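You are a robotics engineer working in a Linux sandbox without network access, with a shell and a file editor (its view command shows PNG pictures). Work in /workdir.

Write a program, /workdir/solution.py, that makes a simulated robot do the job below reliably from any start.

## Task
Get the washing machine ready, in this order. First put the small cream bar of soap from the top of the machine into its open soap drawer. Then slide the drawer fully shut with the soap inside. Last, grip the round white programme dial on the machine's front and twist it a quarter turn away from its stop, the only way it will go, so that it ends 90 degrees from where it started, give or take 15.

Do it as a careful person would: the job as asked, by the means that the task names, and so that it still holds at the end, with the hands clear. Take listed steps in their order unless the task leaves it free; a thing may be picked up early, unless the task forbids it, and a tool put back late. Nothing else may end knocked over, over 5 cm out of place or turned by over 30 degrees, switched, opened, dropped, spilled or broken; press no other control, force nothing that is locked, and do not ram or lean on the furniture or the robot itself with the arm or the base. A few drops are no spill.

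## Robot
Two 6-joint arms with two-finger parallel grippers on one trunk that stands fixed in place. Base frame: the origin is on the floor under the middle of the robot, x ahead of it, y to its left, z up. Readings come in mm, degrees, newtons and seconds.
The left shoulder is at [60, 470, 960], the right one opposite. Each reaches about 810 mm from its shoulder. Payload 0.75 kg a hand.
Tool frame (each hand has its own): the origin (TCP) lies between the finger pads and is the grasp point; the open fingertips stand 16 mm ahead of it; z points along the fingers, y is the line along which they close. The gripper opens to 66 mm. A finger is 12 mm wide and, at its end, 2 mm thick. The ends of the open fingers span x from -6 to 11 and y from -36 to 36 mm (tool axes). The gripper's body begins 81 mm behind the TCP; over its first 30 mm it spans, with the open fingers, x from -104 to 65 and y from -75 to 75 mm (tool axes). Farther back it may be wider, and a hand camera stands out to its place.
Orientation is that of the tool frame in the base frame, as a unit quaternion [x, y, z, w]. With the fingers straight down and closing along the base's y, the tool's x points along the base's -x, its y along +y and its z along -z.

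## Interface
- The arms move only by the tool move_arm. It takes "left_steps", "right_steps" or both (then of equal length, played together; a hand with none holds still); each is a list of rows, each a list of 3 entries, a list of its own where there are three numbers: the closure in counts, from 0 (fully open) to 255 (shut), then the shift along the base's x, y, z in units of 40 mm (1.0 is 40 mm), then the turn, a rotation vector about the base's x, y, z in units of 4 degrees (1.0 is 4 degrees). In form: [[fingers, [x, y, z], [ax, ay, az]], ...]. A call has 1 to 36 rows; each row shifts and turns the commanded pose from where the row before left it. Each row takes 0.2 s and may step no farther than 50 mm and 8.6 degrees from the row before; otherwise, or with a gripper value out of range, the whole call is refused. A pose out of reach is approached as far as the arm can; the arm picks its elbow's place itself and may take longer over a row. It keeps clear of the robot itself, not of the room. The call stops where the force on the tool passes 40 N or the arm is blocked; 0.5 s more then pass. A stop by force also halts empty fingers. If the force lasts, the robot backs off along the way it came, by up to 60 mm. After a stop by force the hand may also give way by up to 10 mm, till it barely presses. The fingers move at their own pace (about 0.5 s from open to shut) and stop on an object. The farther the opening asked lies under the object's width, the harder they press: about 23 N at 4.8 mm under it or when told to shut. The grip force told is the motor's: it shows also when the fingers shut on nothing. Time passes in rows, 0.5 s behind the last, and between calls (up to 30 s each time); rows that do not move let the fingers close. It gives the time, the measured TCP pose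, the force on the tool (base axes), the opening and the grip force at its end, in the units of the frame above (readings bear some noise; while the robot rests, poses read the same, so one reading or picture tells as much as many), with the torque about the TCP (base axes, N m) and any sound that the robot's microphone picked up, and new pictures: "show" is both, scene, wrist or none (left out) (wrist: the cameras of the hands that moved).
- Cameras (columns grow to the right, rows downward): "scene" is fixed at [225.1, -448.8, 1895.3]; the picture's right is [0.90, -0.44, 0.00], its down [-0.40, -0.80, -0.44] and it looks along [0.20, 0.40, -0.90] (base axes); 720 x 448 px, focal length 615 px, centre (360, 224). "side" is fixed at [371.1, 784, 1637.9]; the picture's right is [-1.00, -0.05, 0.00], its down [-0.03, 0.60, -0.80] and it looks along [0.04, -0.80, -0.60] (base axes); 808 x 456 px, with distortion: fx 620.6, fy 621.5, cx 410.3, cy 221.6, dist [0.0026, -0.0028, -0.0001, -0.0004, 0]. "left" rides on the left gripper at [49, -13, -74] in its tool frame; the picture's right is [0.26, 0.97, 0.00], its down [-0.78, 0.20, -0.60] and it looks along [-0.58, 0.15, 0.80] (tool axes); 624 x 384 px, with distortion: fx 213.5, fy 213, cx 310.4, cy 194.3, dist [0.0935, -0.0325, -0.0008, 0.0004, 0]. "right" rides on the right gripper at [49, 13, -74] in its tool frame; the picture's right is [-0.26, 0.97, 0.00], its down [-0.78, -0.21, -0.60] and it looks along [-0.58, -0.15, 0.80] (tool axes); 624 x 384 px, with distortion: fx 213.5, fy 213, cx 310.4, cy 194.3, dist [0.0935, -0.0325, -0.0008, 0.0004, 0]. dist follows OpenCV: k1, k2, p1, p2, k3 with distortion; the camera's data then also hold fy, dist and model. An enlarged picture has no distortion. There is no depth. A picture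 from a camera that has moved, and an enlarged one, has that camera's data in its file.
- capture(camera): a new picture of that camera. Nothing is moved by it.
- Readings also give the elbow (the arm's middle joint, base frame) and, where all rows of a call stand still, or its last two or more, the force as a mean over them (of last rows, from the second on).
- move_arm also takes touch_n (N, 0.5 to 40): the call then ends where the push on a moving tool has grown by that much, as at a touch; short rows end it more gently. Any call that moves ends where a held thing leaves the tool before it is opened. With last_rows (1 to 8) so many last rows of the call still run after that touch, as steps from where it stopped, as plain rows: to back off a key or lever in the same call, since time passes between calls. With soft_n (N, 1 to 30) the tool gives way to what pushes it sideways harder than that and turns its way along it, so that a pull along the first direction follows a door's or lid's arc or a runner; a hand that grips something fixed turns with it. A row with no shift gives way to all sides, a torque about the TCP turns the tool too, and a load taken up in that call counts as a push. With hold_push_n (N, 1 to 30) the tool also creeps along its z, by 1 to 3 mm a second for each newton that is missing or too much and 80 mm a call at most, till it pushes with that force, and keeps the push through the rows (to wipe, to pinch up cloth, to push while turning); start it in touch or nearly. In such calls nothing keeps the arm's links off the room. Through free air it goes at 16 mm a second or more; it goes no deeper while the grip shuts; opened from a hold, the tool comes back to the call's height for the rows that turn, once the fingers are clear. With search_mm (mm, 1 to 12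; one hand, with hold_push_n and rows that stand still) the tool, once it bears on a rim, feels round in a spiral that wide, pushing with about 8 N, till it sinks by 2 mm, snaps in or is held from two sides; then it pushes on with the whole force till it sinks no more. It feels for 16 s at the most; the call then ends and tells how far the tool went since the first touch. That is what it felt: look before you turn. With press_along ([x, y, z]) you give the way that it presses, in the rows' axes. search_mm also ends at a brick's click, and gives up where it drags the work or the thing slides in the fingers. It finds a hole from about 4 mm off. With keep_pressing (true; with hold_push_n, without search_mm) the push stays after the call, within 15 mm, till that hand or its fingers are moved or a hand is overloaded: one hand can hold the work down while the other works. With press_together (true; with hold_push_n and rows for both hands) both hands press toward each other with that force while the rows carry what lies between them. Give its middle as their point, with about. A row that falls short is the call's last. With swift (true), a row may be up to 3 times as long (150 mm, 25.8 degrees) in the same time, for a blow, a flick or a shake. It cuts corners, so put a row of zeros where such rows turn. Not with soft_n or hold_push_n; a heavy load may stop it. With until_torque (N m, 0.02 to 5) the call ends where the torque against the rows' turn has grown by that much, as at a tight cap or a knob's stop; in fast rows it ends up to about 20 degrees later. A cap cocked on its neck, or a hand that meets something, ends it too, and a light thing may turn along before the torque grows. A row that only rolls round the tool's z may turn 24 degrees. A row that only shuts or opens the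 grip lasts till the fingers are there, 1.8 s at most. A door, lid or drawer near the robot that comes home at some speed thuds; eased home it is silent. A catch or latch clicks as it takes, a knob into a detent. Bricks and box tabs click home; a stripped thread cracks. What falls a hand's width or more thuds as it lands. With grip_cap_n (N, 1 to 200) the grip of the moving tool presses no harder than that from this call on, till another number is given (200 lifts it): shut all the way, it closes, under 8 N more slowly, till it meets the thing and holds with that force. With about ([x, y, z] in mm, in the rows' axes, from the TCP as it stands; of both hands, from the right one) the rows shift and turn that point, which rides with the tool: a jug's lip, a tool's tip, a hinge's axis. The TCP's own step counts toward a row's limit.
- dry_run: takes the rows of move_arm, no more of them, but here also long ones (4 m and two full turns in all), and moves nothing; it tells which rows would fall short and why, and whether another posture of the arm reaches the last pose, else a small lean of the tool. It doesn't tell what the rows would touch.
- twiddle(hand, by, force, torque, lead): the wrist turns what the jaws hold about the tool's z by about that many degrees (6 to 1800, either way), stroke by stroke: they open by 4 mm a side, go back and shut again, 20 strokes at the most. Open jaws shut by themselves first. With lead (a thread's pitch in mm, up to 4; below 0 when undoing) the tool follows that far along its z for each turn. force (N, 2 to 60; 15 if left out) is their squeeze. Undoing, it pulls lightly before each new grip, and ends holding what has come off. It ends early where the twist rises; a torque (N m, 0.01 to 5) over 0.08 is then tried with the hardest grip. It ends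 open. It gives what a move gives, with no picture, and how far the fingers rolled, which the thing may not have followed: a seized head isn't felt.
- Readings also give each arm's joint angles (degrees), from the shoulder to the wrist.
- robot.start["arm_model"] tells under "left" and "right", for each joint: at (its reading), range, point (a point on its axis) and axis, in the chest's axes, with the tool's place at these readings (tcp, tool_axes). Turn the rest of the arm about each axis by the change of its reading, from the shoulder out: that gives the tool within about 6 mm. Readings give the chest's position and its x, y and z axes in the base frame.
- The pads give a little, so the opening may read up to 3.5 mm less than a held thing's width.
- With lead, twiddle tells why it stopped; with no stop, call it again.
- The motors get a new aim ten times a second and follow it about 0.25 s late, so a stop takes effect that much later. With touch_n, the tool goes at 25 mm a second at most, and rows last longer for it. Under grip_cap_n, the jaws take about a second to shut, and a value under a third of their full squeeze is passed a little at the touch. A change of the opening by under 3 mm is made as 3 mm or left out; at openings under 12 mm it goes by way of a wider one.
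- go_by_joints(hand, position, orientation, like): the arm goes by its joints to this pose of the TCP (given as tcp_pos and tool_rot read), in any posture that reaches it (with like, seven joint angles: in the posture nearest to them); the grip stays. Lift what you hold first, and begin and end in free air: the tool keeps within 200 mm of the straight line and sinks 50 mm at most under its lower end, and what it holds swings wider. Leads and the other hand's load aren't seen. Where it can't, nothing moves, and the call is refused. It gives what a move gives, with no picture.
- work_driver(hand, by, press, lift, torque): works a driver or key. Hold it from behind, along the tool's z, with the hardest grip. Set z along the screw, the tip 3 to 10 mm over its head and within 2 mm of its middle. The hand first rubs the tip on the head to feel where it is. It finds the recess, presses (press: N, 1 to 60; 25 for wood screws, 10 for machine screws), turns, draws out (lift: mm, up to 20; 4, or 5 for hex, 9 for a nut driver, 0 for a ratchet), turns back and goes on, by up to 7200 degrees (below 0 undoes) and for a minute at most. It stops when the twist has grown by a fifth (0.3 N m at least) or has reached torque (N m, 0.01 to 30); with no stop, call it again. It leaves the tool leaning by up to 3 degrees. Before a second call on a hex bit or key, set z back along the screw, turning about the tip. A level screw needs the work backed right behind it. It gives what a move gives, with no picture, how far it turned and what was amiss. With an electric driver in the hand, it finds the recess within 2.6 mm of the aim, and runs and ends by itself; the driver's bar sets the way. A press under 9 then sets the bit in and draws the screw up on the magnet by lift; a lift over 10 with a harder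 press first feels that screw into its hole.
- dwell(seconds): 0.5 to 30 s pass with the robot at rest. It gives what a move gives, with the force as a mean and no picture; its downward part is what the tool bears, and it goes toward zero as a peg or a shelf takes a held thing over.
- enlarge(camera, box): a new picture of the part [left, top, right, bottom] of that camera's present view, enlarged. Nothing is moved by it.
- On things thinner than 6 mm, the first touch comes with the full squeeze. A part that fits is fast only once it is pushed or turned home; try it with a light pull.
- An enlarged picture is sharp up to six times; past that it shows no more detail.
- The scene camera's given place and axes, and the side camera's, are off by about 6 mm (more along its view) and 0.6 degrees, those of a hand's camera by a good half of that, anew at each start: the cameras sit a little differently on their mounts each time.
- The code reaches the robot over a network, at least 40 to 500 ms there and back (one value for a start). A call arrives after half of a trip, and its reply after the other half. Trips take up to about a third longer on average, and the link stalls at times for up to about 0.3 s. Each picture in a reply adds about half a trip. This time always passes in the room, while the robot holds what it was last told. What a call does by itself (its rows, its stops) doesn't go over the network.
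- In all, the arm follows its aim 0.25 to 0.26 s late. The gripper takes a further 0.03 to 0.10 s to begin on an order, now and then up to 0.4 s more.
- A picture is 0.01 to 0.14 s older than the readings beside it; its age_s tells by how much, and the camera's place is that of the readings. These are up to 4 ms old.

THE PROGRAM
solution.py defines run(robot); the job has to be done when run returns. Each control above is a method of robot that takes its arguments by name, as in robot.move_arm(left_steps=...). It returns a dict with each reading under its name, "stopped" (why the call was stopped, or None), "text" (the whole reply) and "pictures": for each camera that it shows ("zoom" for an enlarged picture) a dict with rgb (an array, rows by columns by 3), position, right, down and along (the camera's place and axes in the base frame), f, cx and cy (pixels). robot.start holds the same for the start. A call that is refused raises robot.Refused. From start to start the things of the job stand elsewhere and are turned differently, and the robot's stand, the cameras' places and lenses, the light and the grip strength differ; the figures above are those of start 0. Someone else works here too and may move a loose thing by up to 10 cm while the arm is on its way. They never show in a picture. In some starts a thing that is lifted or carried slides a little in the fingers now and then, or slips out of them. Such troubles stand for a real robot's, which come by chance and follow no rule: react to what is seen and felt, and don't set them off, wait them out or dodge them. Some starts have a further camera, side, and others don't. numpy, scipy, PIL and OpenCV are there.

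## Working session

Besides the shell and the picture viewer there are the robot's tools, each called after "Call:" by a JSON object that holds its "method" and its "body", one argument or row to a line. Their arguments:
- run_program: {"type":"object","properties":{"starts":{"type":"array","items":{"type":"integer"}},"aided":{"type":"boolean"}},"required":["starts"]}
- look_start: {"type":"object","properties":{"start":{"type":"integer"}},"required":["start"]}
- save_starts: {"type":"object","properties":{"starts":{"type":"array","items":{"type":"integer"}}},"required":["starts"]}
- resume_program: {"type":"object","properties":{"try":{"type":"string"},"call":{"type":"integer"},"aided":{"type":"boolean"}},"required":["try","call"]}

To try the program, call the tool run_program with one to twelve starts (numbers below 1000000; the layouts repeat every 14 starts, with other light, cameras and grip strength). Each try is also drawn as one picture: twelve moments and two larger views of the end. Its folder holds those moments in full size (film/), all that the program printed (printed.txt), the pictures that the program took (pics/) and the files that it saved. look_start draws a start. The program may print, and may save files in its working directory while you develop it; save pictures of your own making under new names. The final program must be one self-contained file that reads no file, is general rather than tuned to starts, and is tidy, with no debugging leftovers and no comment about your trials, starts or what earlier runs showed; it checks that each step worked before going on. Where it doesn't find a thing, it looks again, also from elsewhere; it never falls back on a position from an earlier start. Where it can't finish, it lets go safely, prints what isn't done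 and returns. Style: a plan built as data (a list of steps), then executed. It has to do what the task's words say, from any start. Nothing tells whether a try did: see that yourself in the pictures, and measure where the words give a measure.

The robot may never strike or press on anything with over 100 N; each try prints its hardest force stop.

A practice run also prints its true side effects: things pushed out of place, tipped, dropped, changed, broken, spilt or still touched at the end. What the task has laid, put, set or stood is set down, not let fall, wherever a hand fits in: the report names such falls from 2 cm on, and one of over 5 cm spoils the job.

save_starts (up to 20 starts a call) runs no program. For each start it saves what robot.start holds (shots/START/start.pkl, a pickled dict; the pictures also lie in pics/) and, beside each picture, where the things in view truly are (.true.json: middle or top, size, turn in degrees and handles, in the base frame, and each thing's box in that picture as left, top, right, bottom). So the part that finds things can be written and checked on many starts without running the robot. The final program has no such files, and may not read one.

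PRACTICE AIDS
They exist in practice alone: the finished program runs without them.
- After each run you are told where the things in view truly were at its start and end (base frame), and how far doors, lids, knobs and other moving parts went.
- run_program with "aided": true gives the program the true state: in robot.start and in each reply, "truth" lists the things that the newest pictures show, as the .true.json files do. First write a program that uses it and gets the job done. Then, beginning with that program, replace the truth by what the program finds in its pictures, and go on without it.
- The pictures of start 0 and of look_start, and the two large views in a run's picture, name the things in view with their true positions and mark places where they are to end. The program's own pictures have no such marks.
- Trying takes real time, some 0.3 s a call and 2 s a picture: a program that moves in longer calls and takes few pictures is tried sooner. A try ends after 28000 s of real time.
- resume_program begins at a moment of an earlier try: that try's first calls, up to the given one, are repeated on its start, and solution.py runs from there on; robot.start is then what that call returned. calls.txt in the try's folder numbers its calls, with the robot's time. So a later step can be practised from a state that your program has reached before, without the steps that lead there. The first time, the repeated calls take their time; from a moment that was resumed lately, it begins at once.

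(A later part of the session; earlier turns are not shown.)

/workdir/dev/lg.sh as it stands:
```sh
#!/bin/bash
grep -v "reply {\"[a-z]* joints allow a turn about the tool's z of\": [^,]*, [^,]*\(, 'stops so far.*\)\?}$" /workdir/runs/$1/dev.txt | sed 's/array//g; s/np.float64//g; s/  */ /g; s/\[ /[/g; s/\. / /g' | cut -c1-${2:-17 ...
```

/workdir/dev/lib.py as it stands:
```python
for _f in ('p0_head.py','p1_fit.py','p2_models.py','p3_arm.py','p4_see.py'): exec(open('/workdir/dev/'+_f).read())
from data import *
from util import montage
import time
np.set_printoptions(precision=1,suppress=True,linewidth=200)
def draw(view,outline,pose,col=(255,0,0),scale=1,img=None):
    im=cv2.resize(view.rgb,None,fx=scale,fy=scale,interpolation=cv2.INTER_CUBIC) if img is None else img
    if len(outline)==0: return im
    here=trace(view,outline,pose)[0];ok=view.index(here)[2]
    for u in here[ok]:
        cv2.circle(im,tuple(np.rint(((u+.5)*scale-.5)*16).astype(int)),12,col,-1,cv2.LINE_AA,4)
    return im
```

```bash
cd /workdir/dev; cat p5_hand.py p6_job.py
```

```text
# ---------------------------------------------------------------- the hand, in the machine's frame

def back(pose, by):
    """A pose drawn back along its fingers."""
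    return pose @ frame([0, 0, -by])


def raised(pose, by):
    return frame([0, 0, by]) @ pose


class Hand:
    """The working hand. Its camera tells how its true pose differs from the one that is read."""

    def __init__(self, robot, arm, machine):
        self.robot, self.arm, self.machine = robot, arm, machine
        self.error = np.zeros(6)
        self.given_mount = np.linalg.inv(Arm(robot, arm.side).read_pose) @ View(robot.start["pictures"][arm.side]).pose
        self.mount, self.mount_fits = self.given_mount, []

    def true(self, read, error=None):
        error = self.error if error is None else error
        read = np.linalg.inv(self.machine) @ read
        return frame(read[:3, 3] + error[..., :3], turn(error[..., 3:]) @ read[:3, :3])

    def as_read(self, pose):
        return self.machine @ frame(pose[:3, 3] - self.error[:3], turn(-self.error[3:]) @ pose[:3, :3])

    @property
    def pose(self):
        return self.true(self.arm.read_pose)

    def camera(self, view, change=np.zeros(6)):
        return self.true(view.pose @ np.linalg.inv(self.given_mount), self.error + change) @ self.mount

    def look(self):
        """A picture from the hand's camera, with the fingers masked."""
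        view = View(self.robot.capture(camera=self.arm.side)["pictures"][self.arm.side])
        if len(self.mount_fits) < 4 and self.arm.gap > FULL_GAP - 3:
            self.calibrate(View(view.picture))
        view.masked = finger_mask(view, self.mount, self.arm.gap)
        return view

    def calibrate(self, view):
        """Finds the camera's true place on the hand from the fingers' outline."""
        outline = finger_outline(self.arm.gap)
        self.mount_fits.append(search(view, lambda pose: outline, lambda x: np.linalg.inv(self.given_mount @ nudge(x)),
                                      [3, 3, 6, 0.2, 0.2, 0.2], 8, tries=10))
        self.mount = np.linalg.inv(max(self.mount_fits, key=lambda fit: fit.merit).pose)

    def locate(self, view, slide, shift=7.0, tilt=2.5, outline=None):
        """Corrects the hand's pose by the machine's edges in a picture. Tells whether they were found."""
        fit = search(view, machine_in_view(slide, outline), lambda x: np.linalg.inv(self.camera(view, x)),
                     [shift] * 3 + [tilt] * 3, 14, tries=12)
        found = fit.support > 0.42 and fit.count > 40
        if found:
            self.error = self.error + fit.x
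        return found

    def posture(self, pose):
        return self.arm.posture(self.as_read(pose))

    def stretch(self, pose):
        return self.arm.stretch(self.as_read(pose))

    def route(self, poses):
        """The poses that the hand passes on its way through these."""
        postures = [self.arm.joints] + [self.posture(pose) for pose in poses]
        if any(posture is None for posture in postures):
            raise Trouble("a pose is out of the arm's reach")
        return [self.true(self.arm.chain(a + share * (b - a))[0])
                for a, b in zip(postures, postures[1:]) for share in np.linspace(0.1, 1, 10)]

    def drive(self, poses, speed, **options):
        postures = [self.posture(pose) for pose in poses]
        if any(posture is None for posture in postures):
            raise Trouble("a pose is out of the arm's reach")
        return self.arm.drive(postures, speed, **options)

    def go(self, pose, speed=120.0, within=8.0):
        """Goes to a pose in free air, and corrects until the readings are within so many mm of it."""
        stops = 0
        for _ in range(5):
            stopped = self.drive([pose], speed)
            far, turned = apart(self.pose, pose)
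            if far <= within and turned <= max(2.0, 0.6 * within):
                return
            stops += bool(stopped)
            speed = min(speed, 60.0) if stopped or far < 40 else speed
            if stops == 3:
                break
        if far > max(12.0, 2 * within) or turned > 10:
            raise Trouble(f"the hand stays {far:.0f} mm short of its place ({stopped or 'not stopped'})")


# ---------------------------------------------------------------- the job

PARKED = {"left": frame([300, 640, 1130], lean(20, 15)), "right": frame([280, -700, 1120], lean(0, 10))}
TOP_LOOKOUTS = [frame([-60, y, 1020], lean(heading, 14)) for y, heading in ((-30, 15), (-170, 10), (40, 45))]
FRONT_LOOKOUTS = [frame([-70, 60, 930], lean(30, 25)), frame([-45, 110, 950], lean(35, 20))]
OVER_TOP = [frame([60, -5, 912], lean(25, 32)), frame([60, 10, 945], lean(60, 32, 0, 180))]
CROSSINGS = [frame([x, y, 935], lean(heading, 33, -5, 180))
             for x, y, heading in ((10, 100, 65), (-15, 90, 70), (-50, 95, 80), (-80, 110, 85))]
DIAL_TURN = 90.0


class Touch(NamedTuple):
    """A way to go at the soap, with the hand's pose in the soap's frame, and the stroke that it makes from there."""
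    kind: str
    cost: float
    pose: np.ndarray
    stroke: tuple = (0, 0, 0)


def tip_at(position, axes):
    return frame(position, axes) @ frame([-3, 0, -16])


def takes():
    """Grips across the soap towards one end, so that its other end reaches down into the drawer."""
    for pitch, roll in grid((36, 39, 42), (0, 4, -4, 8, -8)):
        yield Touch("take", 0.8 * (pitch - 36) + 2.5 * abs(roll), frame([-16, 0, 11.5 + 0.45 * abs(roll)], lean(0, pitch, roll)))


def fetches():
    """Pinches of one end, square or askew, which reach farther and serve to draw the soap nearer."""
    for pitch, skew in grid((42, 48, 54, 59), (0, 12, -12, 24, -24)):
        (length, width, _), sin, cos = SOAP_HALF, np.sin(np.radians(abs(skew))), np.cos(np.radians(skew))
        tip = [width * sin - length * cos + 13, np.sign(skew) * sin * (length - (width * sin + 6.5) / cos), 1.5]
        yield Touch("fetch", 60 + 0.8 * (pitch - 42) + 0.7 * abs(skew), frame(axes=turn([0, 0, skew])) @ tip_at(tip, lean(0, pitch)))


def swings():
    """Pushes on the side of the soap's far end, which turn it lengthwise to the arm."""
    for pitch, side, slant in grid((30, 38, 46), (1, -1), (0, 20)):
        yield Touch("swing", 200 + 0.5 * pitch, tip_at([27, -38 * side, 1], lean(side * (90 - slant), pitch)), (0, 52 * side, 0))


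def hover(pose):
    """Where the hand first looks at a touch: drawn back, higher, and leaning no more than 48 degrees."""
    excess = max(0.0, np.degrees(np.arccos(-pose[2, 2])) - 48)
    return raised(back(pose @ frame(axes=turn([0, excess, 0])), 100), 20)


class Job:
    """What is known of the room, and the steps of the job. Poses are in the machine's frame."""

    def __init__(self, robot):
        self.robot, self.arm = robot, Arm(robot, "right")
        self.arms = {"left": Arm(robot, "left"), "right": self.arm}
        self.hand = self.slide = self.hold = self.dial_start = None
        self.obstacles, self.fixed_cameras = np.zeros((0, 3)), {}
        self.stretch_limit, self.push, self.dial_way, self.regrips = 599.0, 6.0, 1, 2
        self.surveyed = self.let_go = self.stowed = self.latched = self.shut = self.dial_set = self.clear = False

    # -- looking

    def picture(self, camera):
        return View(self.robot.capture(camera=camera)["pictures"][camera])

    def park(self, side):
        arm = self.arms[side]
        arm.drive([arm.posture(PARKED[side])], 200)

    def survey(self):
        """Finds the machine, how far its drawer stands out, and what stands on it."""
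        self.park("left")
        self.park("right")
        for name in ("scene", "side", "right"):
            if name not in self.robot.start["pictures"]:
                continue
            if name == "right":
                self.arm.drive([self.arm.posture(frame([330, -200, 1120], lean(20, 10)))], 200)
            view = self.picture(name)
            found = find_machine(view, 2.5 if name == "right" else 0.6)
            if found:
                break
        else:
            raise Trouble("no camera shows the machine")
        machine, camera = found
        if name != "right":
            self.fixed_cameras[name] = camera
        self.slide, self.obstacles = find_slide(view, camera)[0], find_obstacles(view, camera)
        self.hand = Hand(self.robot, self.arm, machine)

    def look_round(self):
        """Adds the things on the top that only the hand's camera shows."""
        for lookout in (TOP_LOOKOUTS[2], TOP_LOOKOUTS[0]):
            self.travel(lookout, 200, 25)
            view = self.hand.look()
            if self.hand.locate(view, self.slide, 12, 3):
                self.surveyed = True
                self.obstacles = merged(self.obstacles, find_obstacles(view, self.hand.camera(view)))
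                return
        raise Trouble("the hand's camera doesn't find the machine")

    def spot_soap(self, view, camera_of, spots, doubt, around=40.0):
        """The soap's pose and the change that it asks of the camera's, or None."""
        found = [fit_soap(view, camera_of, spot, doubt, around) for spot in spots]
        found = [(fit, soap) for fit, soap in found if fit.support > 0.58 and fit.count >= 40]
        if found:
            fit, soap = max(found, key=lambda pair: pair[0].merit)
            return soap, fit.x
        return None

    def find_soap(self):
        """Looks for the soap on the top, from several places if need be."""
        hand = self.hand
        for lookout in TOP_LOOKOUTS:
            self.travel(lookout, speed=200, within=25)
            view = hand.look()
            hand.locate(view, self.slide, 12, 3)
            found = self.spot_soap(view, lambda x: hand.camera(view, x), soap_spots(view, hand.camera(view), 2), (2, 0.5))
            if found:
                return found[0]
            for name, camera in self.fixed_cameras.items():
                view = self.picture(name)
                found = self.spot_soap(view, lambda x: camera @ nudge(0 * x), soap_spots(view, camera), (1, 1))
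                if found:
                    return found[0]
        raise Trouble("the soap is not to be seen on the machine")

    def see_soap_again(self, soap, around, doubt):
        """The soap's pose, if it still lies about there. The hand's height and tilt are corrected by it."""
        hand, view = self.hand, self.hand.look()
        found = self.spot_soap(view, lambda x: hand.camera(view, x), [soap[:2, 3]], doubt, around)
        if not found or np.linalg.norm(found[0][:2, 3] - soap[:2, 3]) > 1.3 * around:
            raise Trouble("the soap is no longer seen where it lay")
        hand.error = hand.error + found[1]
        return found[0] if found[0][:3, 0] @ soap[:3, 0] > 0 else found[0] @ frame(axes=turn([0, 0, 180]))

    # -- moving

    def room_along(self, poses):
        return min(clearance(passed, self.obstacles) for passed in self.hand.route(poses))

    def travel(self, pose, speed=120.0, within=15.0):
        """Goes to a pose, by a higher way where the straight one passes too near to something."""
        hand = self.hand
        room = min(20.0, clearance(hand.pose, self.obstacles) - 2, clearance(pose, self.obstacles) - 2)
        for rise in (0, 40, 80, 120):
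            detour = [raised(back(end, 0.5 * rise), 0.6 * rise) for end in (hand.pose, pose)] if rise else []
            if self.room_along(detour + [pose]) >= room:
                break
        else:
            raise Trouble("something stands in the hand's way")
        if detour:
            hand.drive(detour, speed)
        hand.go(pose, speed, within)

    def back_off(self):
        """Lets go of anything but the soap, and draws the hand back into free air."""
        if not self.has_soap():
            self.let_go, self.hold = self.let_go or self.hold is not None, None
            self.arm.set_gap(FULL_GAP)
        if self.hand and self.hand.pose[2, 3] < TOP_Z + 90:
            drawn = back(self.hand.pose, 40)
            self.hand.drive([drawn, raised(drawn, 35)], 80)

    def holding(self):
        return self.arm.closure == 255 and 38 < self.arm.gap < 54

    def has_soap(self):
        return self.hold is not None and self.holding()

    # -- taking the soap

    def bearing(self, point):
        """The heading and distance of a point from the shoulder."""
        way = point[:2] - apply(np.linalg.inv(self.hand.machine), self.arm.shoulder)[:2]
        return np.degrees(np.arctan2(way[1], way[0])), np.linalg.norm(way)

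    def choose_touch(self, soap):
        """The best way to go at the soap where it lies, and the soap's pose with its x pointing away from the hand."""
        hand, rated = self.hand, []
        for end in (soap, soap @ frame(axes=turn([0, 0, 180]))):
            askew = wrap(turn_of(end[:3, :3])[2] - self.bearing(end[:, 3])[0])
            for touch in (*takes(), *fetches(), *swings()):
                if touch.kind == "swing" and not 40 < -askew * np.sign(touch.stroke[1]) < 100:
                    continue
                pose = end @ touch.pose
                poses = [hover(pose), back(pose, 48), pose, end @ frame(touch.stroke) @ touch.pose]
                stretch, room = max(map(hand.stretch, poses)), min(clearance(passed, self.obstacles) for passed in poses)
                if stretch < self.stretch_limit - 12 * (touch.kind == "take") and room > 3:
                    cost = touch.cost + max(0, stretch - 550) + 3 * max(0, stretch - 588) + 2 * max(0, 25 - room)
                    rated.append((cost, touch, end, poses))
        for _, touch, end, poses in sorted(rated, key=lambda option: option[0]):
            if all(posture is not None and posture[4] > 8 for posture in map(hand.posture, poses)):
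                return touch, end
        raise Trouble("the soap lies where the hand can't get at it")

    def close_in(self, soap):
        """Brings the hand to the soap in stages and looks at each. Returns the touch and the soap's pose."""
        touch, soap = self.choose_touch(soap)
        self.travel(hover(soap @ touch.pose), 150)
        touch, soap = self.choose_touch(self.see_soap_again(soap, 45, (10, 3)))
        self.travel(back(soap @ touch.pose, 48), 80, 4)
        soap = self.see_soap_again(soap, 16, (4, 1.2))
        if touch.kind == "swing":
            self.arm.set_gap(0)
        self.hand.go(soap @ touch.pose, 40, 3)
        return touch, self.see_soap_again(soap, 10, (2, 0.5)) if touch.kind == "take" else soap

    def take_soap(self):
        """One go at the soap. It ends lifted in a grip that suits the drawer, or lying better for the next go."""
        hand = self.hand
        if self.let_go and self.soap_in_drawer():
            return
        soap = self.find_soap()
        self.let_go = False
        touch, soap = self.close_in(soap)
        if touch.kind == "swing":
            hand.drive([soap @ frame(touch.stroke) @ touch.pose], 40, touching=True)
            hand.drive([raised(back(hand.pose, 40), 35)], 80)
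            self.arm.set_gap(FULL_GAP)
            return
        self.arm.set_gap(0)
        self.arm.wait(2)
        if touch.kind == "fetch" and self.arm.gap > 20:
            start, end = hand.pose, self.free_place(self.grip_on(soap))
            hand.drive([raised(blend(start, end, share), 4) for share in np.linspace(0.15, 1, 7)], 60, touching=True)
            self.back_off()
            return
        if not self.holding():
            raise Trouble("the fingers did not close on the soap's sides")
        self.hold = self.grip_on(soap)
        hand.go(raised(back(hand.pose, 20), 15), 60, 12)
        self.check_grip()

    def grip_on(self, soap):
        """The soap's pose in the tool frame, once the fingers have squared and centred it."""
        hold = np.linalg.inv(self.hand.pose) @ soap
        along = unit(hold[:3, 0] * [1, 0, 1] * np.sign(hold[2, 0]))
        return frame(hold[:3, 3] * [1, 0, 1], np.column_stack([along, [0, 1, 0], np.cross(along, [0, 1, 0])]))

    def check_grip(self):
        if not self.has_soap():
            raise Trouble("the soap slipped out of the fingers")

    def see_hold(self, shift=2.5, tilt=3.0):
        """Checks how the soap sits in the fingers. Returns the picture, with the soap masked."""
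        hand, view = self.hand, self.hand.look()
        self.arm.wait()
        self.check_grip()
        fit = fit_held_soap(view, np.linalg.inv(hand.mount), self.hold, hand.pose[2, :3], shift, tilt)
        if fit.support > 0.6:
            self.hold = hand.mount @ fit.pose
        view.masked = view.masked | cover(view, apply(np.linalg.inv(hand.mount) @ self.hold, soap_corners()))
        return view

    def free_place(self, hold):
        """The hand's pose with the soap on a free part of the top, from where it is easily taken."""
        here, rated = self.hand.pose, []
        for x, y, askew in grid(np.arange(70, 200, 30), np.arange(-160, 61, 30), (24, -24)):
            heading, distance = self.bearing(np.array([x, y]))
            pose = soap_at([x, y, heading + askew]) @ np.linalg.inv(hold)
            room = min(clearance(blend(here, pose, share), self.obstacles) for share in (0.25, 0.5, 0.75, 1))
            rated.append((np.dot(apart(here, pose), [1, 2]) + 5 * max(0, distance - 645) + 6 * max(0, 40 - room), pose))
        return min(rated, key=lambda option: option[0])[1]

    def lay_soap_down(self):
        hand, place = self.hand, self.free_place(self.hold) @ self.hold
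        self.travel(raised(place @ np.linalg.inv(self.hold), 30), 80, 6)
        hand.locate(self.see_hold(), self.slide, 5, 1.5)
        hand.drive([place @ np.linalg.inv(self.hold)], 30, touching=True)
        self.hold = None
        self.back_off()

    # -- stowing the soap

    def over_drawer(self, y, z, pitch):
        return frame([TRAY_FRONT - self.slide + 63, y, z], lean(90, pitch, -10, 180))

    def over_bay(self, pitch, height):
        """The hand's pose with the soap's lower end at a height in or over the wide bay."""
        low = apply(frame(axes=self.over_drawer(0, 0, pitch)[:3, :3]) @ self.hold, soap_corners()).min(0)
        lowest = RIM_Z + 5 - 81 * np.cos(np.radians(pitch)) + 104 * np.sin(np.radians(pitch))
        return self.over_drawer(WIDE_BAY_Y[0] + max(9 - low[1], 32), max(height - low[2], lowest), pitch)

    def cross_to_drawer(self):
        """Takes the soap from over the top to over the wide bay, as near to their common corner as there is room."""
        end = self.over_drawer(205, 915, 33)
        crossing = max(CROSSINGS, key=lambda pose: min(20.0, self.room_along([pose, end])))
        if self.room_along([crossing, end]) < 5 or self.hand.drive([crossing, end], 120):
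            self.check_grip()
            self.travel(end, 120, 20)

    def stow_soap(self):
        """Carries the soap over the top and the drawer, and sets it down on one end in the wide bay."""
        hand, gripped = self.hand, self.hold
        for pose in OVER_TOP:
            self.travel(pose, 120, 20)
            self.check_grip()
        self.see_hold(7, 8)
        if self.regrips and apart(self.hold, gripped)[0] > 8:
            self.regrips -= 1
            self.lay_soap_down()
            raise Trouble("the soap slid in the fingers, and is laid down for a new grip")
        self.cross_to_drawer()
        located = hand.locate(self.see_hold(), self.slide, 10, 3)
        hand.go(self.over_bay(33, RIM_Z + 18), 80, 5)
        if not hand.locate(self.see_hold(), self.slide, 5, 1.5) and not located:
            raise Trouble("the hand's camera doesn't find the drawer")
        hand.go(self.over_bay(27, FLOOR_Z + 35), 50, 4)
        hand.locate(self.see_hold(), self.slide, 3, 1)
        place = self.over_bay(26, FLOOR_Z)
        for _ in range(2):
            if hand.pose[2, 3] > place[2, 3] + 5:
                hand.drive([place], 25, touching=True)
        self.arm.set_gap(self.arm.gap + 12)
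        self.hold, self.let_go = None, True
        hand.go(self.over_drawer(place[1, 3], 900, 30), 50, 15)
        if not self.soap_in_drawer():
            raise Trouble("the soap is not to be seen in the drawer")

    def soap_in_drawer(self):
        """Looks down into the drawer, from two places if need be."""
        self.arm.set_gap(FULL_GAP)
        for y in (215, 165):
            self.travel(self.over_drawer(y, 900, 30), 100, 20)
            view = self.hand.look()
            self.stowed = self.see_drawer(view, 8, 2.5) and cream_in_drawer(view, self.hand.camera(view), self.slide) > 400
            if self.stowed:
                break
        return self.stowed

    # -- the drawer

    def see_drawer(self, view, shift, tilt):
        """Finds the hand by the machine's fixed edges, and then how far the drawer stands out."""
        if not self.hand.locate(view, self.slide, shift, tilt, fixed_outline(self.slide)):
            return False
        slide, support = find_slide(view, self.hand.camera(view))
        if support > 0.15:
            self.slide = slide
        return support > 0.15

    def pushing(self, slide, off=0.0):
        """The hand's pose with its shut fingertips on the drawer's front. It leans more as the machine comes nearer."""
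        return frame([-slide - off - 15, 140, 806], lean(10, float(np.interp(slide, [25, 170], [60, 5]))))

    def ease_home(self):
        """Pushes with a set force until the drawer's catch clicks or the hand gets no farther, then seats it lightly."""
        inward = self.hand.machine[:3, 0]
        for rows in (10, 6, 6, 6, 6, 6, 6):
            before, reply = self.hand.pose[0, 3], self.arm.press(inward, self.push, rows)
            self.latched = self.latched or "click" in str(reply.get("heard"))
            if reply["stopped"]:
                return
            if self.latched or self.hand.pose[0, 3] < before + 1:
                break
        self.arm.press(inward, 0.5 * self.push, 4)

    def shut_drawer(self):
        """Slides the drawer most of the way in, eases it home with a set force, and looks whether it is flush."""
        hand, start = self.hand, self.pushing(self.slide, 14)
        self.travel(raised(start, 80), 120, 8)
        hand.locate(hand.look(), self.slide, 8, 2.5)
        self.arm.set_gap(0)
        hand.go(raised(start, 45), 80, 6)
        hand.go(start, 50, 8)
        if self.slide > 30:
            hand.drive([self.pushing(slide) for slide in np.linspace(self.slide, 25, 8)], 60)
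        self.ease_home()
        self.slide, self.push = max(0.0, -hand.pose[0, 3] - 15), self.push + 6
        drawn = frame([-30, 0, 10]) @ hand.pose
        hand.drive([drawn, raised(drawn, 70)], 80)
        self.arm.set_gap(FULL_GAP)
        for lookout in FRONT_LOOKOUTS:
            self.travel(lookout, 120, 15)
            self.shut = self.see_drawer(hand.look(), 10, 3) and self.slide <= (5 if self.latched else 2)
            if self.shut:
                self.slide = 0.0
                return
        raise Trouble("the drawer is not seen to be shut")

    # -- the dial

    def at_dial(self, off=0.0, pitch=74.0):
        """The hand's pose with the middle of its pads on the dial's axis."""
        return frame([-12 - off, 0, DIAL_Z], lean(0, pitch, 0, 180)) @ frame([-2, 0, -8])

    def see_dial(self):
        """How far the dial's pointer stands from where it was first seen."""
        hand = self.hand
        for off, pitch in ((32, 74), (42, 66)):
            hand.go(self.at_dial(off, pitch), 100, 6)
            view = hand.look()
            angle = read_dial(view, hand.camera(view)) if hand.locate(view, self.slide, 4, 1.5) else None
            if angle is not None:
                self.dial_start = angle if self.dial_start is None else self.dial_start
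                return wrap(angle - self.dial_start)
        raise Trouble("the dial's pointer is not to be seen")

    def turn_dial(self):
        hand = self.hand
        self.travel(raised(self.at_dial(50, 58), 30), 120, 8)
        hand.locate(hand.look(), self.slide, 9, 3)
        turned = self.see_dial()
        for _ in range(3):
            rest = self.dial_way * DIAL_TURN - turned
            if abs(rest) > 7:
                blocked = self.twist(rest)
                turned = self.see_dial()
                if blocked and abs(turned) < 6:
                    self.dial_way = -self.dial_way
        self.dial_set = abs(abs(turned) - DIAL_TURN) <= 10
        if not self.dial_set:
            raise Trouble(f"the dial stands {abs(turned):.0f} degrees from where it started")

    def twist(self, by):
        """Grips the dial, rolls the hand about its axis, and lets go. Tells whether the dial resisted."""
        hand, stopped = self.hand, None
        hand.go(self.at_dial(18), 50, 3)
        hand.go(self.at_dial(), 30, 3)
        self.arm.set_gap(0)
        self.arm.wait(2)
        if self.holding():
            gripped = frame([0, 0, -DIAL_Z]) @ hand.pose
            stopped = hand.drive([frame([0, 0, DIAL_Z], turn([angle, 0, 0])) @ gripped
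                                  for angle in np.linspace(0, by, 2 + int(abs(by) / 4))[1:]], 40, touching=True, until_torque=0.8)
        self.arm.set_gap(FULL_GAP)
        hand.go(frame([-32, 0, 0]) @ hand.pose, 40, 12)
        return bool(stopped)

    # -- the end

    def withdraw(self):
        self.travel(frame([-110, -30, 960], lean(10, 35, 0, 180)), 120, 30)
        self.clear = True

    def give_up(self):
        """Lays down what is held, and takes the hand away."""
        if self.has_soap():
            self.travel(OVER_TOP[-1], 120, 20)
            self.lay_soap_down()
        if self.hand:
            self.withdraw()


# ---------------------------------------------------------------- the plan

class Step(NamedTuple):
    name: str
    act: Callable
    done: Callable
    tries: int


PLAN = [
    Step("find the washing machine", Job.survey, lambda job: job.hand is not None, 2),
    Step("see what stands on it", Job.look_round, lambda job: job.surveyed, 2),
    Step("take the soap", Job.take_soap, lambda job: job.has_soap() or job.stowed, 12),
    Step("put the soap into the drawer", Job.stow_soap, lambda job: job.stowed, 7),
    Step("shut the drawer", Job.shut_drawer, lambda job: job.shut, 3),
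    Step("turn the dial a quarter turn", Job.turn_dial, lambda job: job.dial_set, 3),
    Step("take the hand away", Job.withdraw, lambda job: job.clear, 2),
]


def attempt(job, name, act):
    """Runs an action, and tells whether it ended without trouble."""
    try:
        act(job)
    except (Trouble, job.robot.Refused) as trouble:
        print(f"{name}: {trouble}")
        return False
    return True


def run(robot):
    """Works on the first step of the plan that isn't done, until none is left or one has used up its tries."""
    job, tries = Job(robot), Counter()
    while left := [step for step in PLAN if not step.done(job)]:
        step = left[0]
        tries[step.name] += 1
        if tries[step.name] > step.tries:
            attempt(job, "let go", Job.give_up)
            print("Not done:", "; ".join(step.name for step in PLAN if not step.done(job)))
            return
        if not attempt(job, step.name, step.act):
            attempt(job, "back off", Job.back_off)
    print("The soap is in the drawer, the drawer is shut and the dial is turned.")
```

```bash
cd /workdir/dev; cat dev_log.py dev_job.py show.py; ./lg.sh 021_start107 200 | head -90; ls ../runs/021_start107 ../runs/021_start107/pics | head -80
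```

```text
import pickle as _pk
np.set_printoptions(precision=1,suppress=True,linewidth=220)
_F=open('dev.txt','w');_LOG=[];_S={}
def note(*a): print(*a,file=_F,flush=True)
def _truth(r):
    if r.get('truth'):
        for t in r['truth']: _S[t['name'].split()[-1]]=t
def _wrap(cls,name,after):
    f=getattr(cls,name)
    def g(self,*a,**k):
        r=f(self,*a,**k);after(self,r,*a,**k);return r
    setattr(cls,name,g)
def _look(h,v,*a,**k):
    import inspect
    tag='/'.join(f.function for f in inspect.stack()[2:4])
    _LOG.append(dict(tag=tag,pic=v.picture,masked=v.masked,camera=h.camera(v),hand=h.pose,mount=h.mount,gap=h.arm.gap,error=h.error.copy(),q=h.arm.joints,J=h.arm.chain(h.arm.joints)[1],machine=h.machine,given=h.given_mount,truth={k:v for k,v in _S.items() if k!='fit'}))
    _pk.dump(_LOG,open('log.pkl','wb'));note('look',len(_LOG)-1,tag,'hand',h.pose[:3,3],'gap',h.arm.gap,'mount',(h.mount-h.given_mount)[:3,3])
_wrap(Hand,'look',_look)
def _loc(h,r,v,slide,*a,**k):
    note('  locate',r,h.error,'sup %.2f n %d'%(_S['fit'].support,_S['fit'].count))
    _LOG[-1].update(camera_after=h.camera(v),slide=slide,error_after=h.error.copy(),support=_S['fit'].support,count=_S['fit'].count);_save()
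def _save(): _pk.dump(_LOG,open('log.pkl','wb'))
_wrap(Hand,'locate',_loc)
def _drv(h,r,poses,speed,**k):
    A=h.arm;note('  drive',poses[-1][:3,3],'err',h.pose[:3,3]-poses[-1][:3,3],'%.1f deg'%apart(h.pose,poses[-1])[1],'q',A.joints.round(),'F',A.reading('ft_force').round(),'st %.0f'%h.stretch(poses[-1]),'t',A.reply['clock'],(r or '')[:90],[f'{k}: {v}' for k,v in A.reply.items() if 'sound' in k or 'hear' in k] or '')
_wrap(Hand,'drive',_drv)
_wrap(Arm,'send',lambda A,r,*a,**k:_truth(r))
_search=search
def search(*a,**k):
    _S['fit']=_search(*a,**k);return _S['fit']

def _soapnote():
    t=_S.get('soap');return (np.array(t['centre'])-_S['O'],wrap(t['yaw']+90,180),t['tilt']) if t and 'O' in _S else ''
def _spot(j,r,view,*a,**k):
    f=_S['fit'];note('  spot',None if r is None else (r[0][:2,3],turn_of(r[0][:3,:3])[2].round(1),r[1][2:5]),'lastfit %.2f n %d'%(f.support,f.count),'true',_soapnote())
    if r is not None and _LOG and _LOG[-1]['pic'] is view.picture: _LOG[-1].update(soap=r[0],camera_after=j.hand.camera(view,r[1]));_save()
_wrap(Job,'spot_soap',_spot)
def _ct(j,r,soap):
    t,e=r;b=j.bearing(e[:,3]);note('  touch',t.kind,'pitch %.0f'%np.degrees(np.arccos(-t.pose[2,2])),'skew %.0f'%np.degrees(np.arctan2(t.pose[1,2],t.pose[0,2])),'d %.0f rel %.0f'%(b[1],wrap(turn_of(e[:3,:3])[2]-b[0])),'st %.0f'%j.hand.stretch(e@t.pose),'room %.0f'%clearance(e@t.pose,j.obstacles))
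_wrap(Job,'choose_touch',_ct)
def _past(j,r,*a):
    note('  hold',j.hold[:3,3],'sup %.2f'%_S['fit'].support,'ang %.1f'%np.degrees(np.arccos(j.hold[2,0])),'soap est',(j.hand.pose@j.hold)[:3,3],'true',_soapnote());_LOG[-1].update(soap=j.hand.pose@j.hold);_save()
_wrap(Job,'see_hold',_past)
_wrap(Job,'grip_on',lambda j,r,*a:note('  grip',r[:3,3],'ang %.1f'%np.degrees(np.arccos(r[2,0])),'gap',j.arm.gap,j.arm.reading('grip_force')))
_wrap(Job,'see_drawer',lambda j,r,*a:(note('  drawer',r,j.slide,'true',_S.get('drawer',{}).get('now'),_soapnote()),_LOG[-1].update(slide=j.slide),_save()))
def _fn(name,after):
    f=globals()[name]
    def g(*a,**k):
        r=f(*a,**k);after(r,*a,**k);return r
    globals()[name]=g
_fn('find_slide',lambda r,*a:note('  find_slide',r))
_fn('cream_in_drawer',lambda r,*a:note('  cream',r))
_fn('read_dial',lambda r,*a:note('  dial',r,'true',_S.get('dial',{}).get('now')))
_fn('find_obstacles',lambda r,*a:note('  obstacles',r.round().tolist()))
def _sent(A,r,rows,**k):
    extra={k:v for k,v in r.items() if not k.startswith(('left_','right_','chest')) and k not in('text','pictures','clock','truth','stops so far','stopped') and 'allow a turn' not in k and v}
    if extra: note('    reply',str(extra)[:300])
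_wrap(Arm,'send',_sent)
_wrap(Arm,'press',lambda A,r,d,n,rows:note('  press',n,'tcp',A.read_pose[:3,3],'F',A.reading('ft_force'),'t',A.reply['clock']))
_attempt=attempt
def attempt(job,name,act):
    note('==',name);r=_attempt(job,name,act)
    if not r: note('== FAILED',name)
    return r
_print=print
def print(*a,**k):
    _print(*a,**k)
    if 'file' not in k: _print('PRINT',*a,file=_F,flush=True)
_run=run
def run(robot):
    _truth(robot.start)
    if 'drawer' in _S:_S['O']=np.array(_S['drawer']['handles'][0])+[194,-185,-751]
    cap=robot.capture
    def capture(**k):
        r=cap(**k);_truth(r);return r
    robot.capture=capture
    _run(robot)
exec(open('/workdir/dev/lib.py').read())
import sys,pickle
def entries(r): return pickle.load(open(f'/workdir/runs/{r}/log.pkl','rb'))
def viewof(e):
    v=View(e['pic']);v.masked=e['masked'];return v
if __name__=='__main__':
    ims=[]
    for a in sys.argv[2:]:
        r,_,idx=a.partition(':');L=entries(r)
        for i in (map(int,idx.split(',')) if idx else range(len(L))):
            e=L[i];v=viewof(e);im=v.rgb.copy()
            cs,_=cv2.findContours(v.masked.astype(np.uint8),cv2.RETR_LIST,cv2.CHAIN_APPROX_NONE);cv2.drawContours(im,cs,-1,(0,200,255),1)
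            cam=e.get('camera_after',e['camera']);P=np.linalg.inv(cam)
            draw(v,machine_in_view(e.get('slide',170))(P),P,img=im)
            if 'soap' in e: draw(v,soap_silhouette(P@e['soap']),P@e['soap'],(0,160,0),img=im)
            cv2.putText(im,f"{r} {i}",(4,14),0,.45,(0,0,255),1);ims.append(im)
    montage(ims,3,'/tmp/m.png',float(sys.argv[1]))
== find the washing machine
 find_slide ((170.0), (0.6539134745232227))
 obstacles [[158.0, 106.0, 39.0]]
== see what stands on it
 drive [-60 40 1020.] err [-1.4 4 -11.1] 0.9 deg q [40 26 64 1 77 -5.] F [-14 -14 -6.] st 544 t 16.4 
look 0 look_round/attempt hand [-61.4 44 1008.9] gap 65.9 mount [0.5 2.7 -3 ]
 locate True [-4.7 3.3 10.1 3.5 2 -0.9] sup 0.67 n 288
 obstacles [[162.0, 111.0, 39.0], [373.0, -198.0, 52.0]]
== take the soap
 drive [-60 -30 1020.] err [0.2 -1.4 5.4] 0.7 deg q [37 17 78 -9 72 21.] F [16 12 3.] st 507 t 20.2 
look 1 find_soap/take_soap hand [-59.8 -31.4 1025.4] gap 65.9 mount [0.5 2.6 -2.8]
 locate True [-8.9 0.3 1 5.1 -0.4 -1.5] sup 0.69 n 248
 spot None lastfit 0.00 n 72 true (([117., -3., 860.]), 53.0, 0)
 spot (([115.8, -2.9]), (52.7), ([0., 0., 0.])) lastfit 0.35 n 90 true (([117., -3., 860.]), 53.0, 0)
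 touch take pitch 39 skew 0 d 654 rel 26 st 551 room 18
 drive [67.9 -65.7 969.2] err [0.4 -0.8 -2.9] 0.7 deg q [18 30 72 24 51 -48.] F [-18 -5 -1.] st 523 t 29.6 
look 2 see_soap_again/close_in hand [68.4 -66.4 966.4] gap 65.9 mount [0.5 2.6 -2.9]
 spot (([106.7, 5.9]), (53.7), ([4.3, 0.5, -0.5])) lastfit 0.70 n 74 true (([117., -3., 860.]), 53.0, 0)
 touch take pitch 39 skew 0 d 650 rel 26 st 548 room 12
 drive [79.4 -31.3 908.8] err [-1.7 0.1 -1.4] 0.3 deg q [21 38 70 24 45 -49.] F [-15 -6 2.] st 530 t 33.3 
look 3 see_soap_again/close_in hand [77.7 -31.2 907.4] gap 65.9 mount [0.5 2.6 -2.8]
 spot (([105.5, 5.2]), (54.1), ([-0.1, -0.1, -0.1])) lastfit 0.65 n 66 true (([117., -3., 860.]), 53.0, 0)
 drive [96.2 -7.8 871.5] err [-1.3 0.3 -0.4] 0.2 deg q [23 46 63 24 44 -48.] F [-20 -8 2.] st 548 t 37.2 
look 4 see_soap_again/close_in hand [94.8 -7.4 871.1] gap 65.9 mount [0.5 2.6 -2.8]
 spot None lastfit 0.53 n 58 true (([117., -3., 860.]), 53.0, 0)
PRINT take the soap: the soap is no longer seen where it lay
== FAILED take the soap
== back off
 drive [81 -27.3 937.5] err [1.1 -1.7 -1.6] 0.5 deg q [21 38 65 22 50 -46.] F [2 0 -8.] st 539 t 42.1 
== take the soap
 drive [-60 -30 1020.] err [-0.1 1.4 5.7] 0.8 deg q [37 20 71 -9 79 20.] F [17 12 4.] st 525 t 45.4 
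look 5 find_soap/take_soap hand [-60.1 -28.6 1025.7] gap 65.9 mount [0.5 2.6 -2.8]
 locate True [-9.5 0.5 0.5 5 -0.4 -1.4] sup 0.69 n 259
 spot (([121.3, -3.6]), (52.8), ([0.1, -0 , -0 ])) lastfit 0.00 n 74 true (([117., -3., 860.]), 53.0, 0)
 touch take pitch 42 skew 0 d 658 rel 26 st 549 room 17
 drive [71.2 -69.7 965.8] err [-0.7 -3.9 -7.4] 1.3 deg q [16 30 75 28 48 -53.] F [3 1 6.] st 516 t 52.0 
look 6 see_soap_again/close_in hand [70.5 -73.6 958.4] gap 65.9 mount [0.5 2.6 -2.8]
 spot (([105.4, 8.1]), (54.7), ([3.8, 0.9, -0.8])) lastfit 0.76 n 70 true (([117., -3., 860.]), 53.0, 0)
 touch take pitch 39 skew 0 d 650 rel 26 st 551 room 11
 drive [78.7 -29.6 908.8] err [0.6 1.1 -0.5] 0.3 deg q [21 39 68 24 46 -49.] F [-18 -8 1.] st 533 t 55.4 
look 7 see_soap_again/close_in hand [79.3 -28.5 908.3] gap 65.9 mount [0.5 2.6 -2.8]
 spot (([104.3, 5 ]), (54.9), ([0 , 0.1, 0.2])) lastfit 0.60 n 67 true (([117., -3., 860.]), 53.0, 0)
 drive [95.1 -8.1 871.5] err [-1.4 -0.7 1.1] 0.4 deg q [22 46 62 24 45 -49.] F [-20 -10 2.] st 549 t 58.5 
look 8 see_soap_again/close_in hand [93.7 -8.8 872.6] gap 65.9 mount [0.5 2.6 -2.8]
 spot None lastfit 0.46 n 59 true (([117., -3., 860.]), 53.0, 0)
PRINT take the soap: the soap is no longer seen where it lay
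== FAILED take the soap
== back off
 drive [79.7 -29.2 938.9] err [2.1 0.4 -0.5] 0.3 deg q [21 38 64 22 52 -47.] F [-2 -0 -9.] st 541 t 63.5 
== take the soap
 drive [-60 -30 1020.] err [-0.4 0.2 2.9] 0.9 deg q [37 21 71 -9 79 20.] F [18 12 3.] st 527 t 66.8 
look 9 find_soap/take_soap hand [-60.4 -29.8 1022.9] gap 65.9 mount [0.5 2.6 -2.8]
 locate True [-4.9 1.1 1.6 4.8 0.7 -1.5] sup 0.78 n 259
 spot (([120.4, -2.3]), (51.7), ([1.4, 0 , -0.3])) lastfit 0.88 n 82 true (([117., -3., 860.]), 53.0, 0)
 touch take pitch 39 skew 0 d 658 rel 25 st 547 room 16
 drive [71.5 -64.3 969.2] err [-0.4 -0.4 -8.4] 1.5 deg q [18 30 74 24 49 -48.] F [-2 0 5.] st 517 t 72.4 
look 10 see_soap_again/close_in hand [71.1 -64.7 960.9] gap 65.9 mount [0.5 2.6 -2.8]
 spot (([110.2, 7.7]), (54.0), ([6.6, 0.3, -0.6])) lastfit 0.71 n 74 true (([117., -3., 860.]), 53.0, 0)
 touch take pitch 36 skew 0 d 654 rel 26 st 553 room 10
 drive [84.2 -28.1 910.3] err [-1.2 0.5 1.6] 0.4 deg q [22 39 67 21 47 -46.] F [-19 -9 1.] st 536 t 75.8 
look 11 see_soap_again/close_in hand [83.1 -27.5 912 ] gap 65.9 mount [0.5 2.6 -2.8]
 spot (([111.4, 5.5]), (54.2), ([-0.6, -0.2, -0.1])) lastfit 0.69 n 69 true (([117., -3., 860.]), 53.0, 0)
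 drive [102 -7.5 871.5] err [-0.2 -1.4 -2.1] 0.3 deg q [23 48 59 20 47 -45.] F [-19 -8 2.] st 554 t 79.3 
look 12 see_soap_again/close_in hand [101.8 -8.9 869.4] gap 65.9 mount [0.5 2.6 -2.8]
 spot (([112 , 4.2]), (54.3), ([-0.4, -0 , -0 ])) lastfit 0.70 n 58 true (([117., -3., 860.]), 53.0, 0)
 grip [-7 -0 16.6] ang 54.0 gap 47.0 28.8
 drive [95.7 -17.6 900.5] err [-0.6 -1.5 -7.3] 0.7 deg q [22 44 61 20 49 -45.] F [24 11 -4.] st 549 t 84.7 
== put the soap into the drawer
 drive [60 -5 912.] err [-0.7 3.3 3 ] 0.7 deg q [32 36 72 -9 43 7.] F [22 13 -2.] st 523 t 87.5 
 drive [60 10 945.] err [2.6 -1 0.7] 0.9 deg q [26 40 56 16 61 139.] F [-23 -11 -4.] st 556 t 93.6 
look 13 see_hold/g hand [62.6 9 945.7] gap 47.0 mount [0.5 2.6 -2.8]
 hold [-7 -0 16.6] sup 0.59 ang 54.0 soap est [64.2 11.2 928.2] true (([68., 8., 929.]), 58.0, 66)
 drive [-84.7 205 915 ] err [-0.9 1.4 -0.2] 0.3 deg q [49 44 57 16 54 128.] F [-2 -3 2.] st 558 t 98.7 
look 14 see_hold/g hand [-85.6 206.4 914.8] gap 47.0 mount [0.5 2.6 -2.8]
 hold [-7 -0 16.6] sup 0.53 ang 54.0 soap est [-82.6 209.5 897.2] true (([-81., 207., 900.]), 88.0, 68)
 locate True [-4.6 -2.5 9.6 4.6 1.5 -2.7] sup 0.62 n 140
 drive [-84.7 215.3 893.7] err [1.3 -1.6 1.8] 0.4 deg q [50 46 57 16 50 126.] F [-6 -7 2.] st 560 t 102.8 
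look 15 see_hold/g hand [-83.4 213.7 895.5] gap 47.0 mount [0.5 2.6 -2.8]
 hold [-5.9 0.2 17 ] sup 0.64 ang 53.8 soap est [-80 218.1 878.1] true (([-79., 218., 879.]), 89.0, 69)
 locate True [-3.6 -2.8 10.3 4.7 1.6 -2.9] sup 0.72 n 141
 drive [-84.7 215.8 835 ] err [-2.4 -2.4 -3.2] 0.6 deg q [52 53 54 9 50 131.] F [-16 -22 2.] st 566 t 107.8 
 drive [-84.7 215.8 835 ] err [1.6 -0.5 -1.2] 0.6 deg q [52 54 52 10 50 130.] F [-17 -21 0.] st 566 t 109.1 
look 16 see_hold/g hand [-83.1 215.3 833.8] gap 47.0 mount [0.5 2.6 -2.8]
 hold [-6.7 0.1 16.3] sup 0.93 ang 53.6 soap est [-79.9 216.8 816.6] true (([-80., 219., 815.]), -90.0, 63)
 locate True [-3.7 -1.8 9.5 5 1.8 -3.1] sup 0.70 n 115
 drive [-84.7 217.6 799.8] err [1.4 1.6 5.1] 0.9 deg q [52 57 52 8 47 131.] F [3 2 4.] st 568 t 114.1 
 drive [-84.7 217.6 799.8] err [1.7 0.9 4.4] 0.9 deg q [52 57 52 7 47 132.] F [-3 -4 3.] st 568 t 115.6 
 drive [-84.7 217.6 900 ] err [1.2 1 -0.5] 0.4 deg q [51 48 51 11 55 130.] F [5 8 -6.] st 570 t 120.2 
 drive [-84.7 215 900 ] err [-1.5 -0.8 -3 ] 0.6 deg q [51 48 52 11 55 130.] F [19 24 -2.] st 568 t 123.0 
look 17 soap_in_drawer/stow_soap hand [-86.2 214.2 897 ] gap 65.9 mount [0.5 2.6 -2.8]
../runs/021_start107:
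calls.txt
dev.txt
film
film.png
log.pkl
pics
printed.txt
solution.py

../runs/021_start107/pics:
000_left.json
000_left.png
000_right.json
000_right.png
000_scene.json
000_scene.png
000_side.json
000_side.png
004_scene.json
004_scene.png
007_right.json
007_right.png
009_right.json
009_right.png
010_scene.json
010_scene.png
013_right.json
013_right.png
015_right.json
015_right.png
018_right.json
018_right.png
023_right.json
023_right.png
026_right.json
026_right.png
028_right.json
028_right.png
031_right.json
031_right.png
036_right.json
036_right.png
039_right.json
039_right.png
041_right.json
041_right.png
044_right.json
044_right.png
052_right.json
052_right.png
056_right.json
056_right.png
059_right.json
059_right.png
064_right.json
064_right.png
074_right.json
074_right.png
077_right.json
077_right.png
090_right.json
090_right.png
093_right.json
093_right.png
096_right.json
096_right.png
107_right.json
107_right.png
```

```bash
cd /workdir/dev; cat t16.py; echo ------; cat t17.py; echo -----; cat t18.py; echo ----; cat t10.py; cat sm.sh lg.sh; ls ../runs | wc -l
```

```text
exec(open('show.py').read().split("if __name__")[0])
import glob,os,re
np.set_printoptions(precision=1,suppress=True,linewidth=200)
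for d in sorted(glob.glob('../runs/01[345]_*')):
    r=os.path.basename(d);L=entries(r);txt=open(d+'/dev.txt').read()
    g=re.findall(r'grip \[([^\]]*)\] ang ([\d.]+)',txt)[-1];p=np.array(g[0].split(),float);a=np.radians(float(g[1]))
    along=np.array([-np.sin(a),0,np.cos(a)]);hold=frame(p,np.column_stack([along,[0,1,0],np.cross(along,[0,1,0])]))
    out=[];first=True
    for e in L:
        if not e['tag'].startswith('see_hold'): continue
        v=View(e['pic']);v.masked=finger_mask(v,e['mount'],e['gap'])
        f=fit_held_soap(v,np.linalg.inv(e['mount']),hold,e['hand'][2,:3],*((7,8) if first else (2.5,3)));first=False
        if f.support>0.6: hold=e['mount']@f.pose
        out.append('%5.1f %4.1f a%2.0f r%3.0f s%.2f'%(hold[0,3],hold[2,3],np.degrees(np.arccos(hold[2,0])),np.degrees(np.arcsin(hold[1,2])),f.support))
    print('%-12s'%r,'%5.1f %4.1f a%s'%(p[0],p[2],g[1][:2]),'|',' | '.join(out))
------
exec(open('show.py').read().split("if __name__")[0])
import glob,os,collections,sys
from multiprocessing import Pool
cv2.setNumThreads(1)
PRI={'look_round/attempt':(12,3),'find_soap/take_soap':(12,3),'see_hold/g':(10,3),'soap_in_drawer/stow_soap':(8,2.5),'shut_drawer/attempt':(8,2.5),'turn_dial/attempt':(9,3),'see_dial/turn_dial':(4,1.5)}
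TRIES=int(sys.argv[1]);REACH=float(sys.argv[2])
def work(r):
    out=[];rng=np.random.default_rng(1)
    for i,e in enumerate(entries(r)):
        if 'support' not in e or e['tag'] not in PRI or e['count']<40 or e['support']<0.5: continue
        sh,ti=PRI[e['tag']];v=viewof(e);hand=e['camera_after']@np.linalg.inv(e['mount'])
        if e['tag'].startswith('find_soap') or e['tag'].startswith('look_r'): continue
        for k in range(2):
            d=rng.normal(size=6)*np.r_[[6]*3,[1.3]*3]*(0.5 if sh<5 else 1)
            cam=lambda x:frame(hand[:3,3]+(d+x)[...,:3],turn((d+x)[...,3:])@hand[:3,:3])@e['mount']
            f=search(v,machine_in_view(e['slide']),lambda x:np.linalg.inv(cam(x)),[sh]*3+[ti]*3,REACH,tries=TRIES)
            out.append((e['tag']+('0' if e['slide']<20 else ''),r,i,np.linalg.norm((d+f.x)[:3]),f.support,e['support']))
    return out
if __name__=='__main__':
    rs=[os.path.basename(d) for d in sorted(glob.glob('../runs/01[57]_*'))]
    with Pool(4) as p: res=sum(p.map(work,rs),[])
    by=collections.defaultdict(list)
    for x in res: by[x[0]].append(x)
    for t,v in by.items():
        wrong=[(x[1][4:],x[2],round(x[3]),round(x[4],2),round(x[5],2)) for x in v if x[3]>4.5 and x[4]>0.42]
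        print(t,len(v),'rej',sum(x[4]<=0.42 for x in v),'wrong',len(wrong),str(wrong[:7]).replace('np.float64',''))
-----
exec(open('show.py').read().split("if __name__")[0])
np.set_printoptions(precision=1,suppress=True,linewidth=200)
e=entries('015_start20')[12];v=viewof(e);hand=e['hand']
cam=lambda x:frame(hand[:3,3]+x[...,:3],turn(x[...,3:])@hand[:3,:3])@e['mount']
for sh,ti,reach,tries in ((9,3,14,8),(9,3,14,24),(13,4,14,8),(13,4,20,16),(6,2,14,8),(9,3,20,8)):
    f=search(v,machine_in_view(0),lambda x:np.linalg.inv(cam(x)),[sh]*3+[ti]*3,reach,tries=tries);print(sh,ti,reach,tries,f.x,round(f.support,2),f.count,round(f.merit,1))
----
exec(open('show.py').read().split("if __name__")[0])
import sys
for r in sys.argv[1:]:
    for i,e in enumerate(entries(r)):
        if e['tag'].startswith(('soap_in_drawer','stow_soap')):
            v=viewof(e);cam=e['camera_after'];a=cream_in_drawer(v,cam,e['slide'])
            O=np.array(entries(r)[0]['truth']['drawer']['handles'][0])+[194,-185,-751]
            c=np.array(e['truth']['soap']['centre'])-O
            v.masked=v.masked|cover(v,apply(np.linalg.inv(cam),c+soap_corners()[:,[1,0,2]]*1.1))
            print(r,i,a,'without soap',cream_in_drawer(v,cam,e['slide']))
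#!/bin/bash
# summary of a batch
for r in /workdir/runs/$1_*; do r=$(basename $r); echo "$r: $(./lg.sh $r 200 | grep -E "$2" | sed 's/ q \[[^]]*\]//; s/reply//' | cut -c1-${3:-110} | tr '\n' '|')"; done
#!/bin/bash
grep -v "reply {\"[a-z]* joints allow a turn about the tool's z of\": [^,]*, [^,]*\(, 'stops so far.*\)\?}$" /workdir/runs/$1/dev.txt | sed 's/array//g; s/np.float64//g; s/  */ /g; s/\[ /[/g; s/\. / /g' | cut -c1-${2:-170}
72
```

```bash
cd /workdir/dev; python3 show.py 1 021_start107:1,2,3,4,8,12,13,15,17
```

```text
(no output)
```

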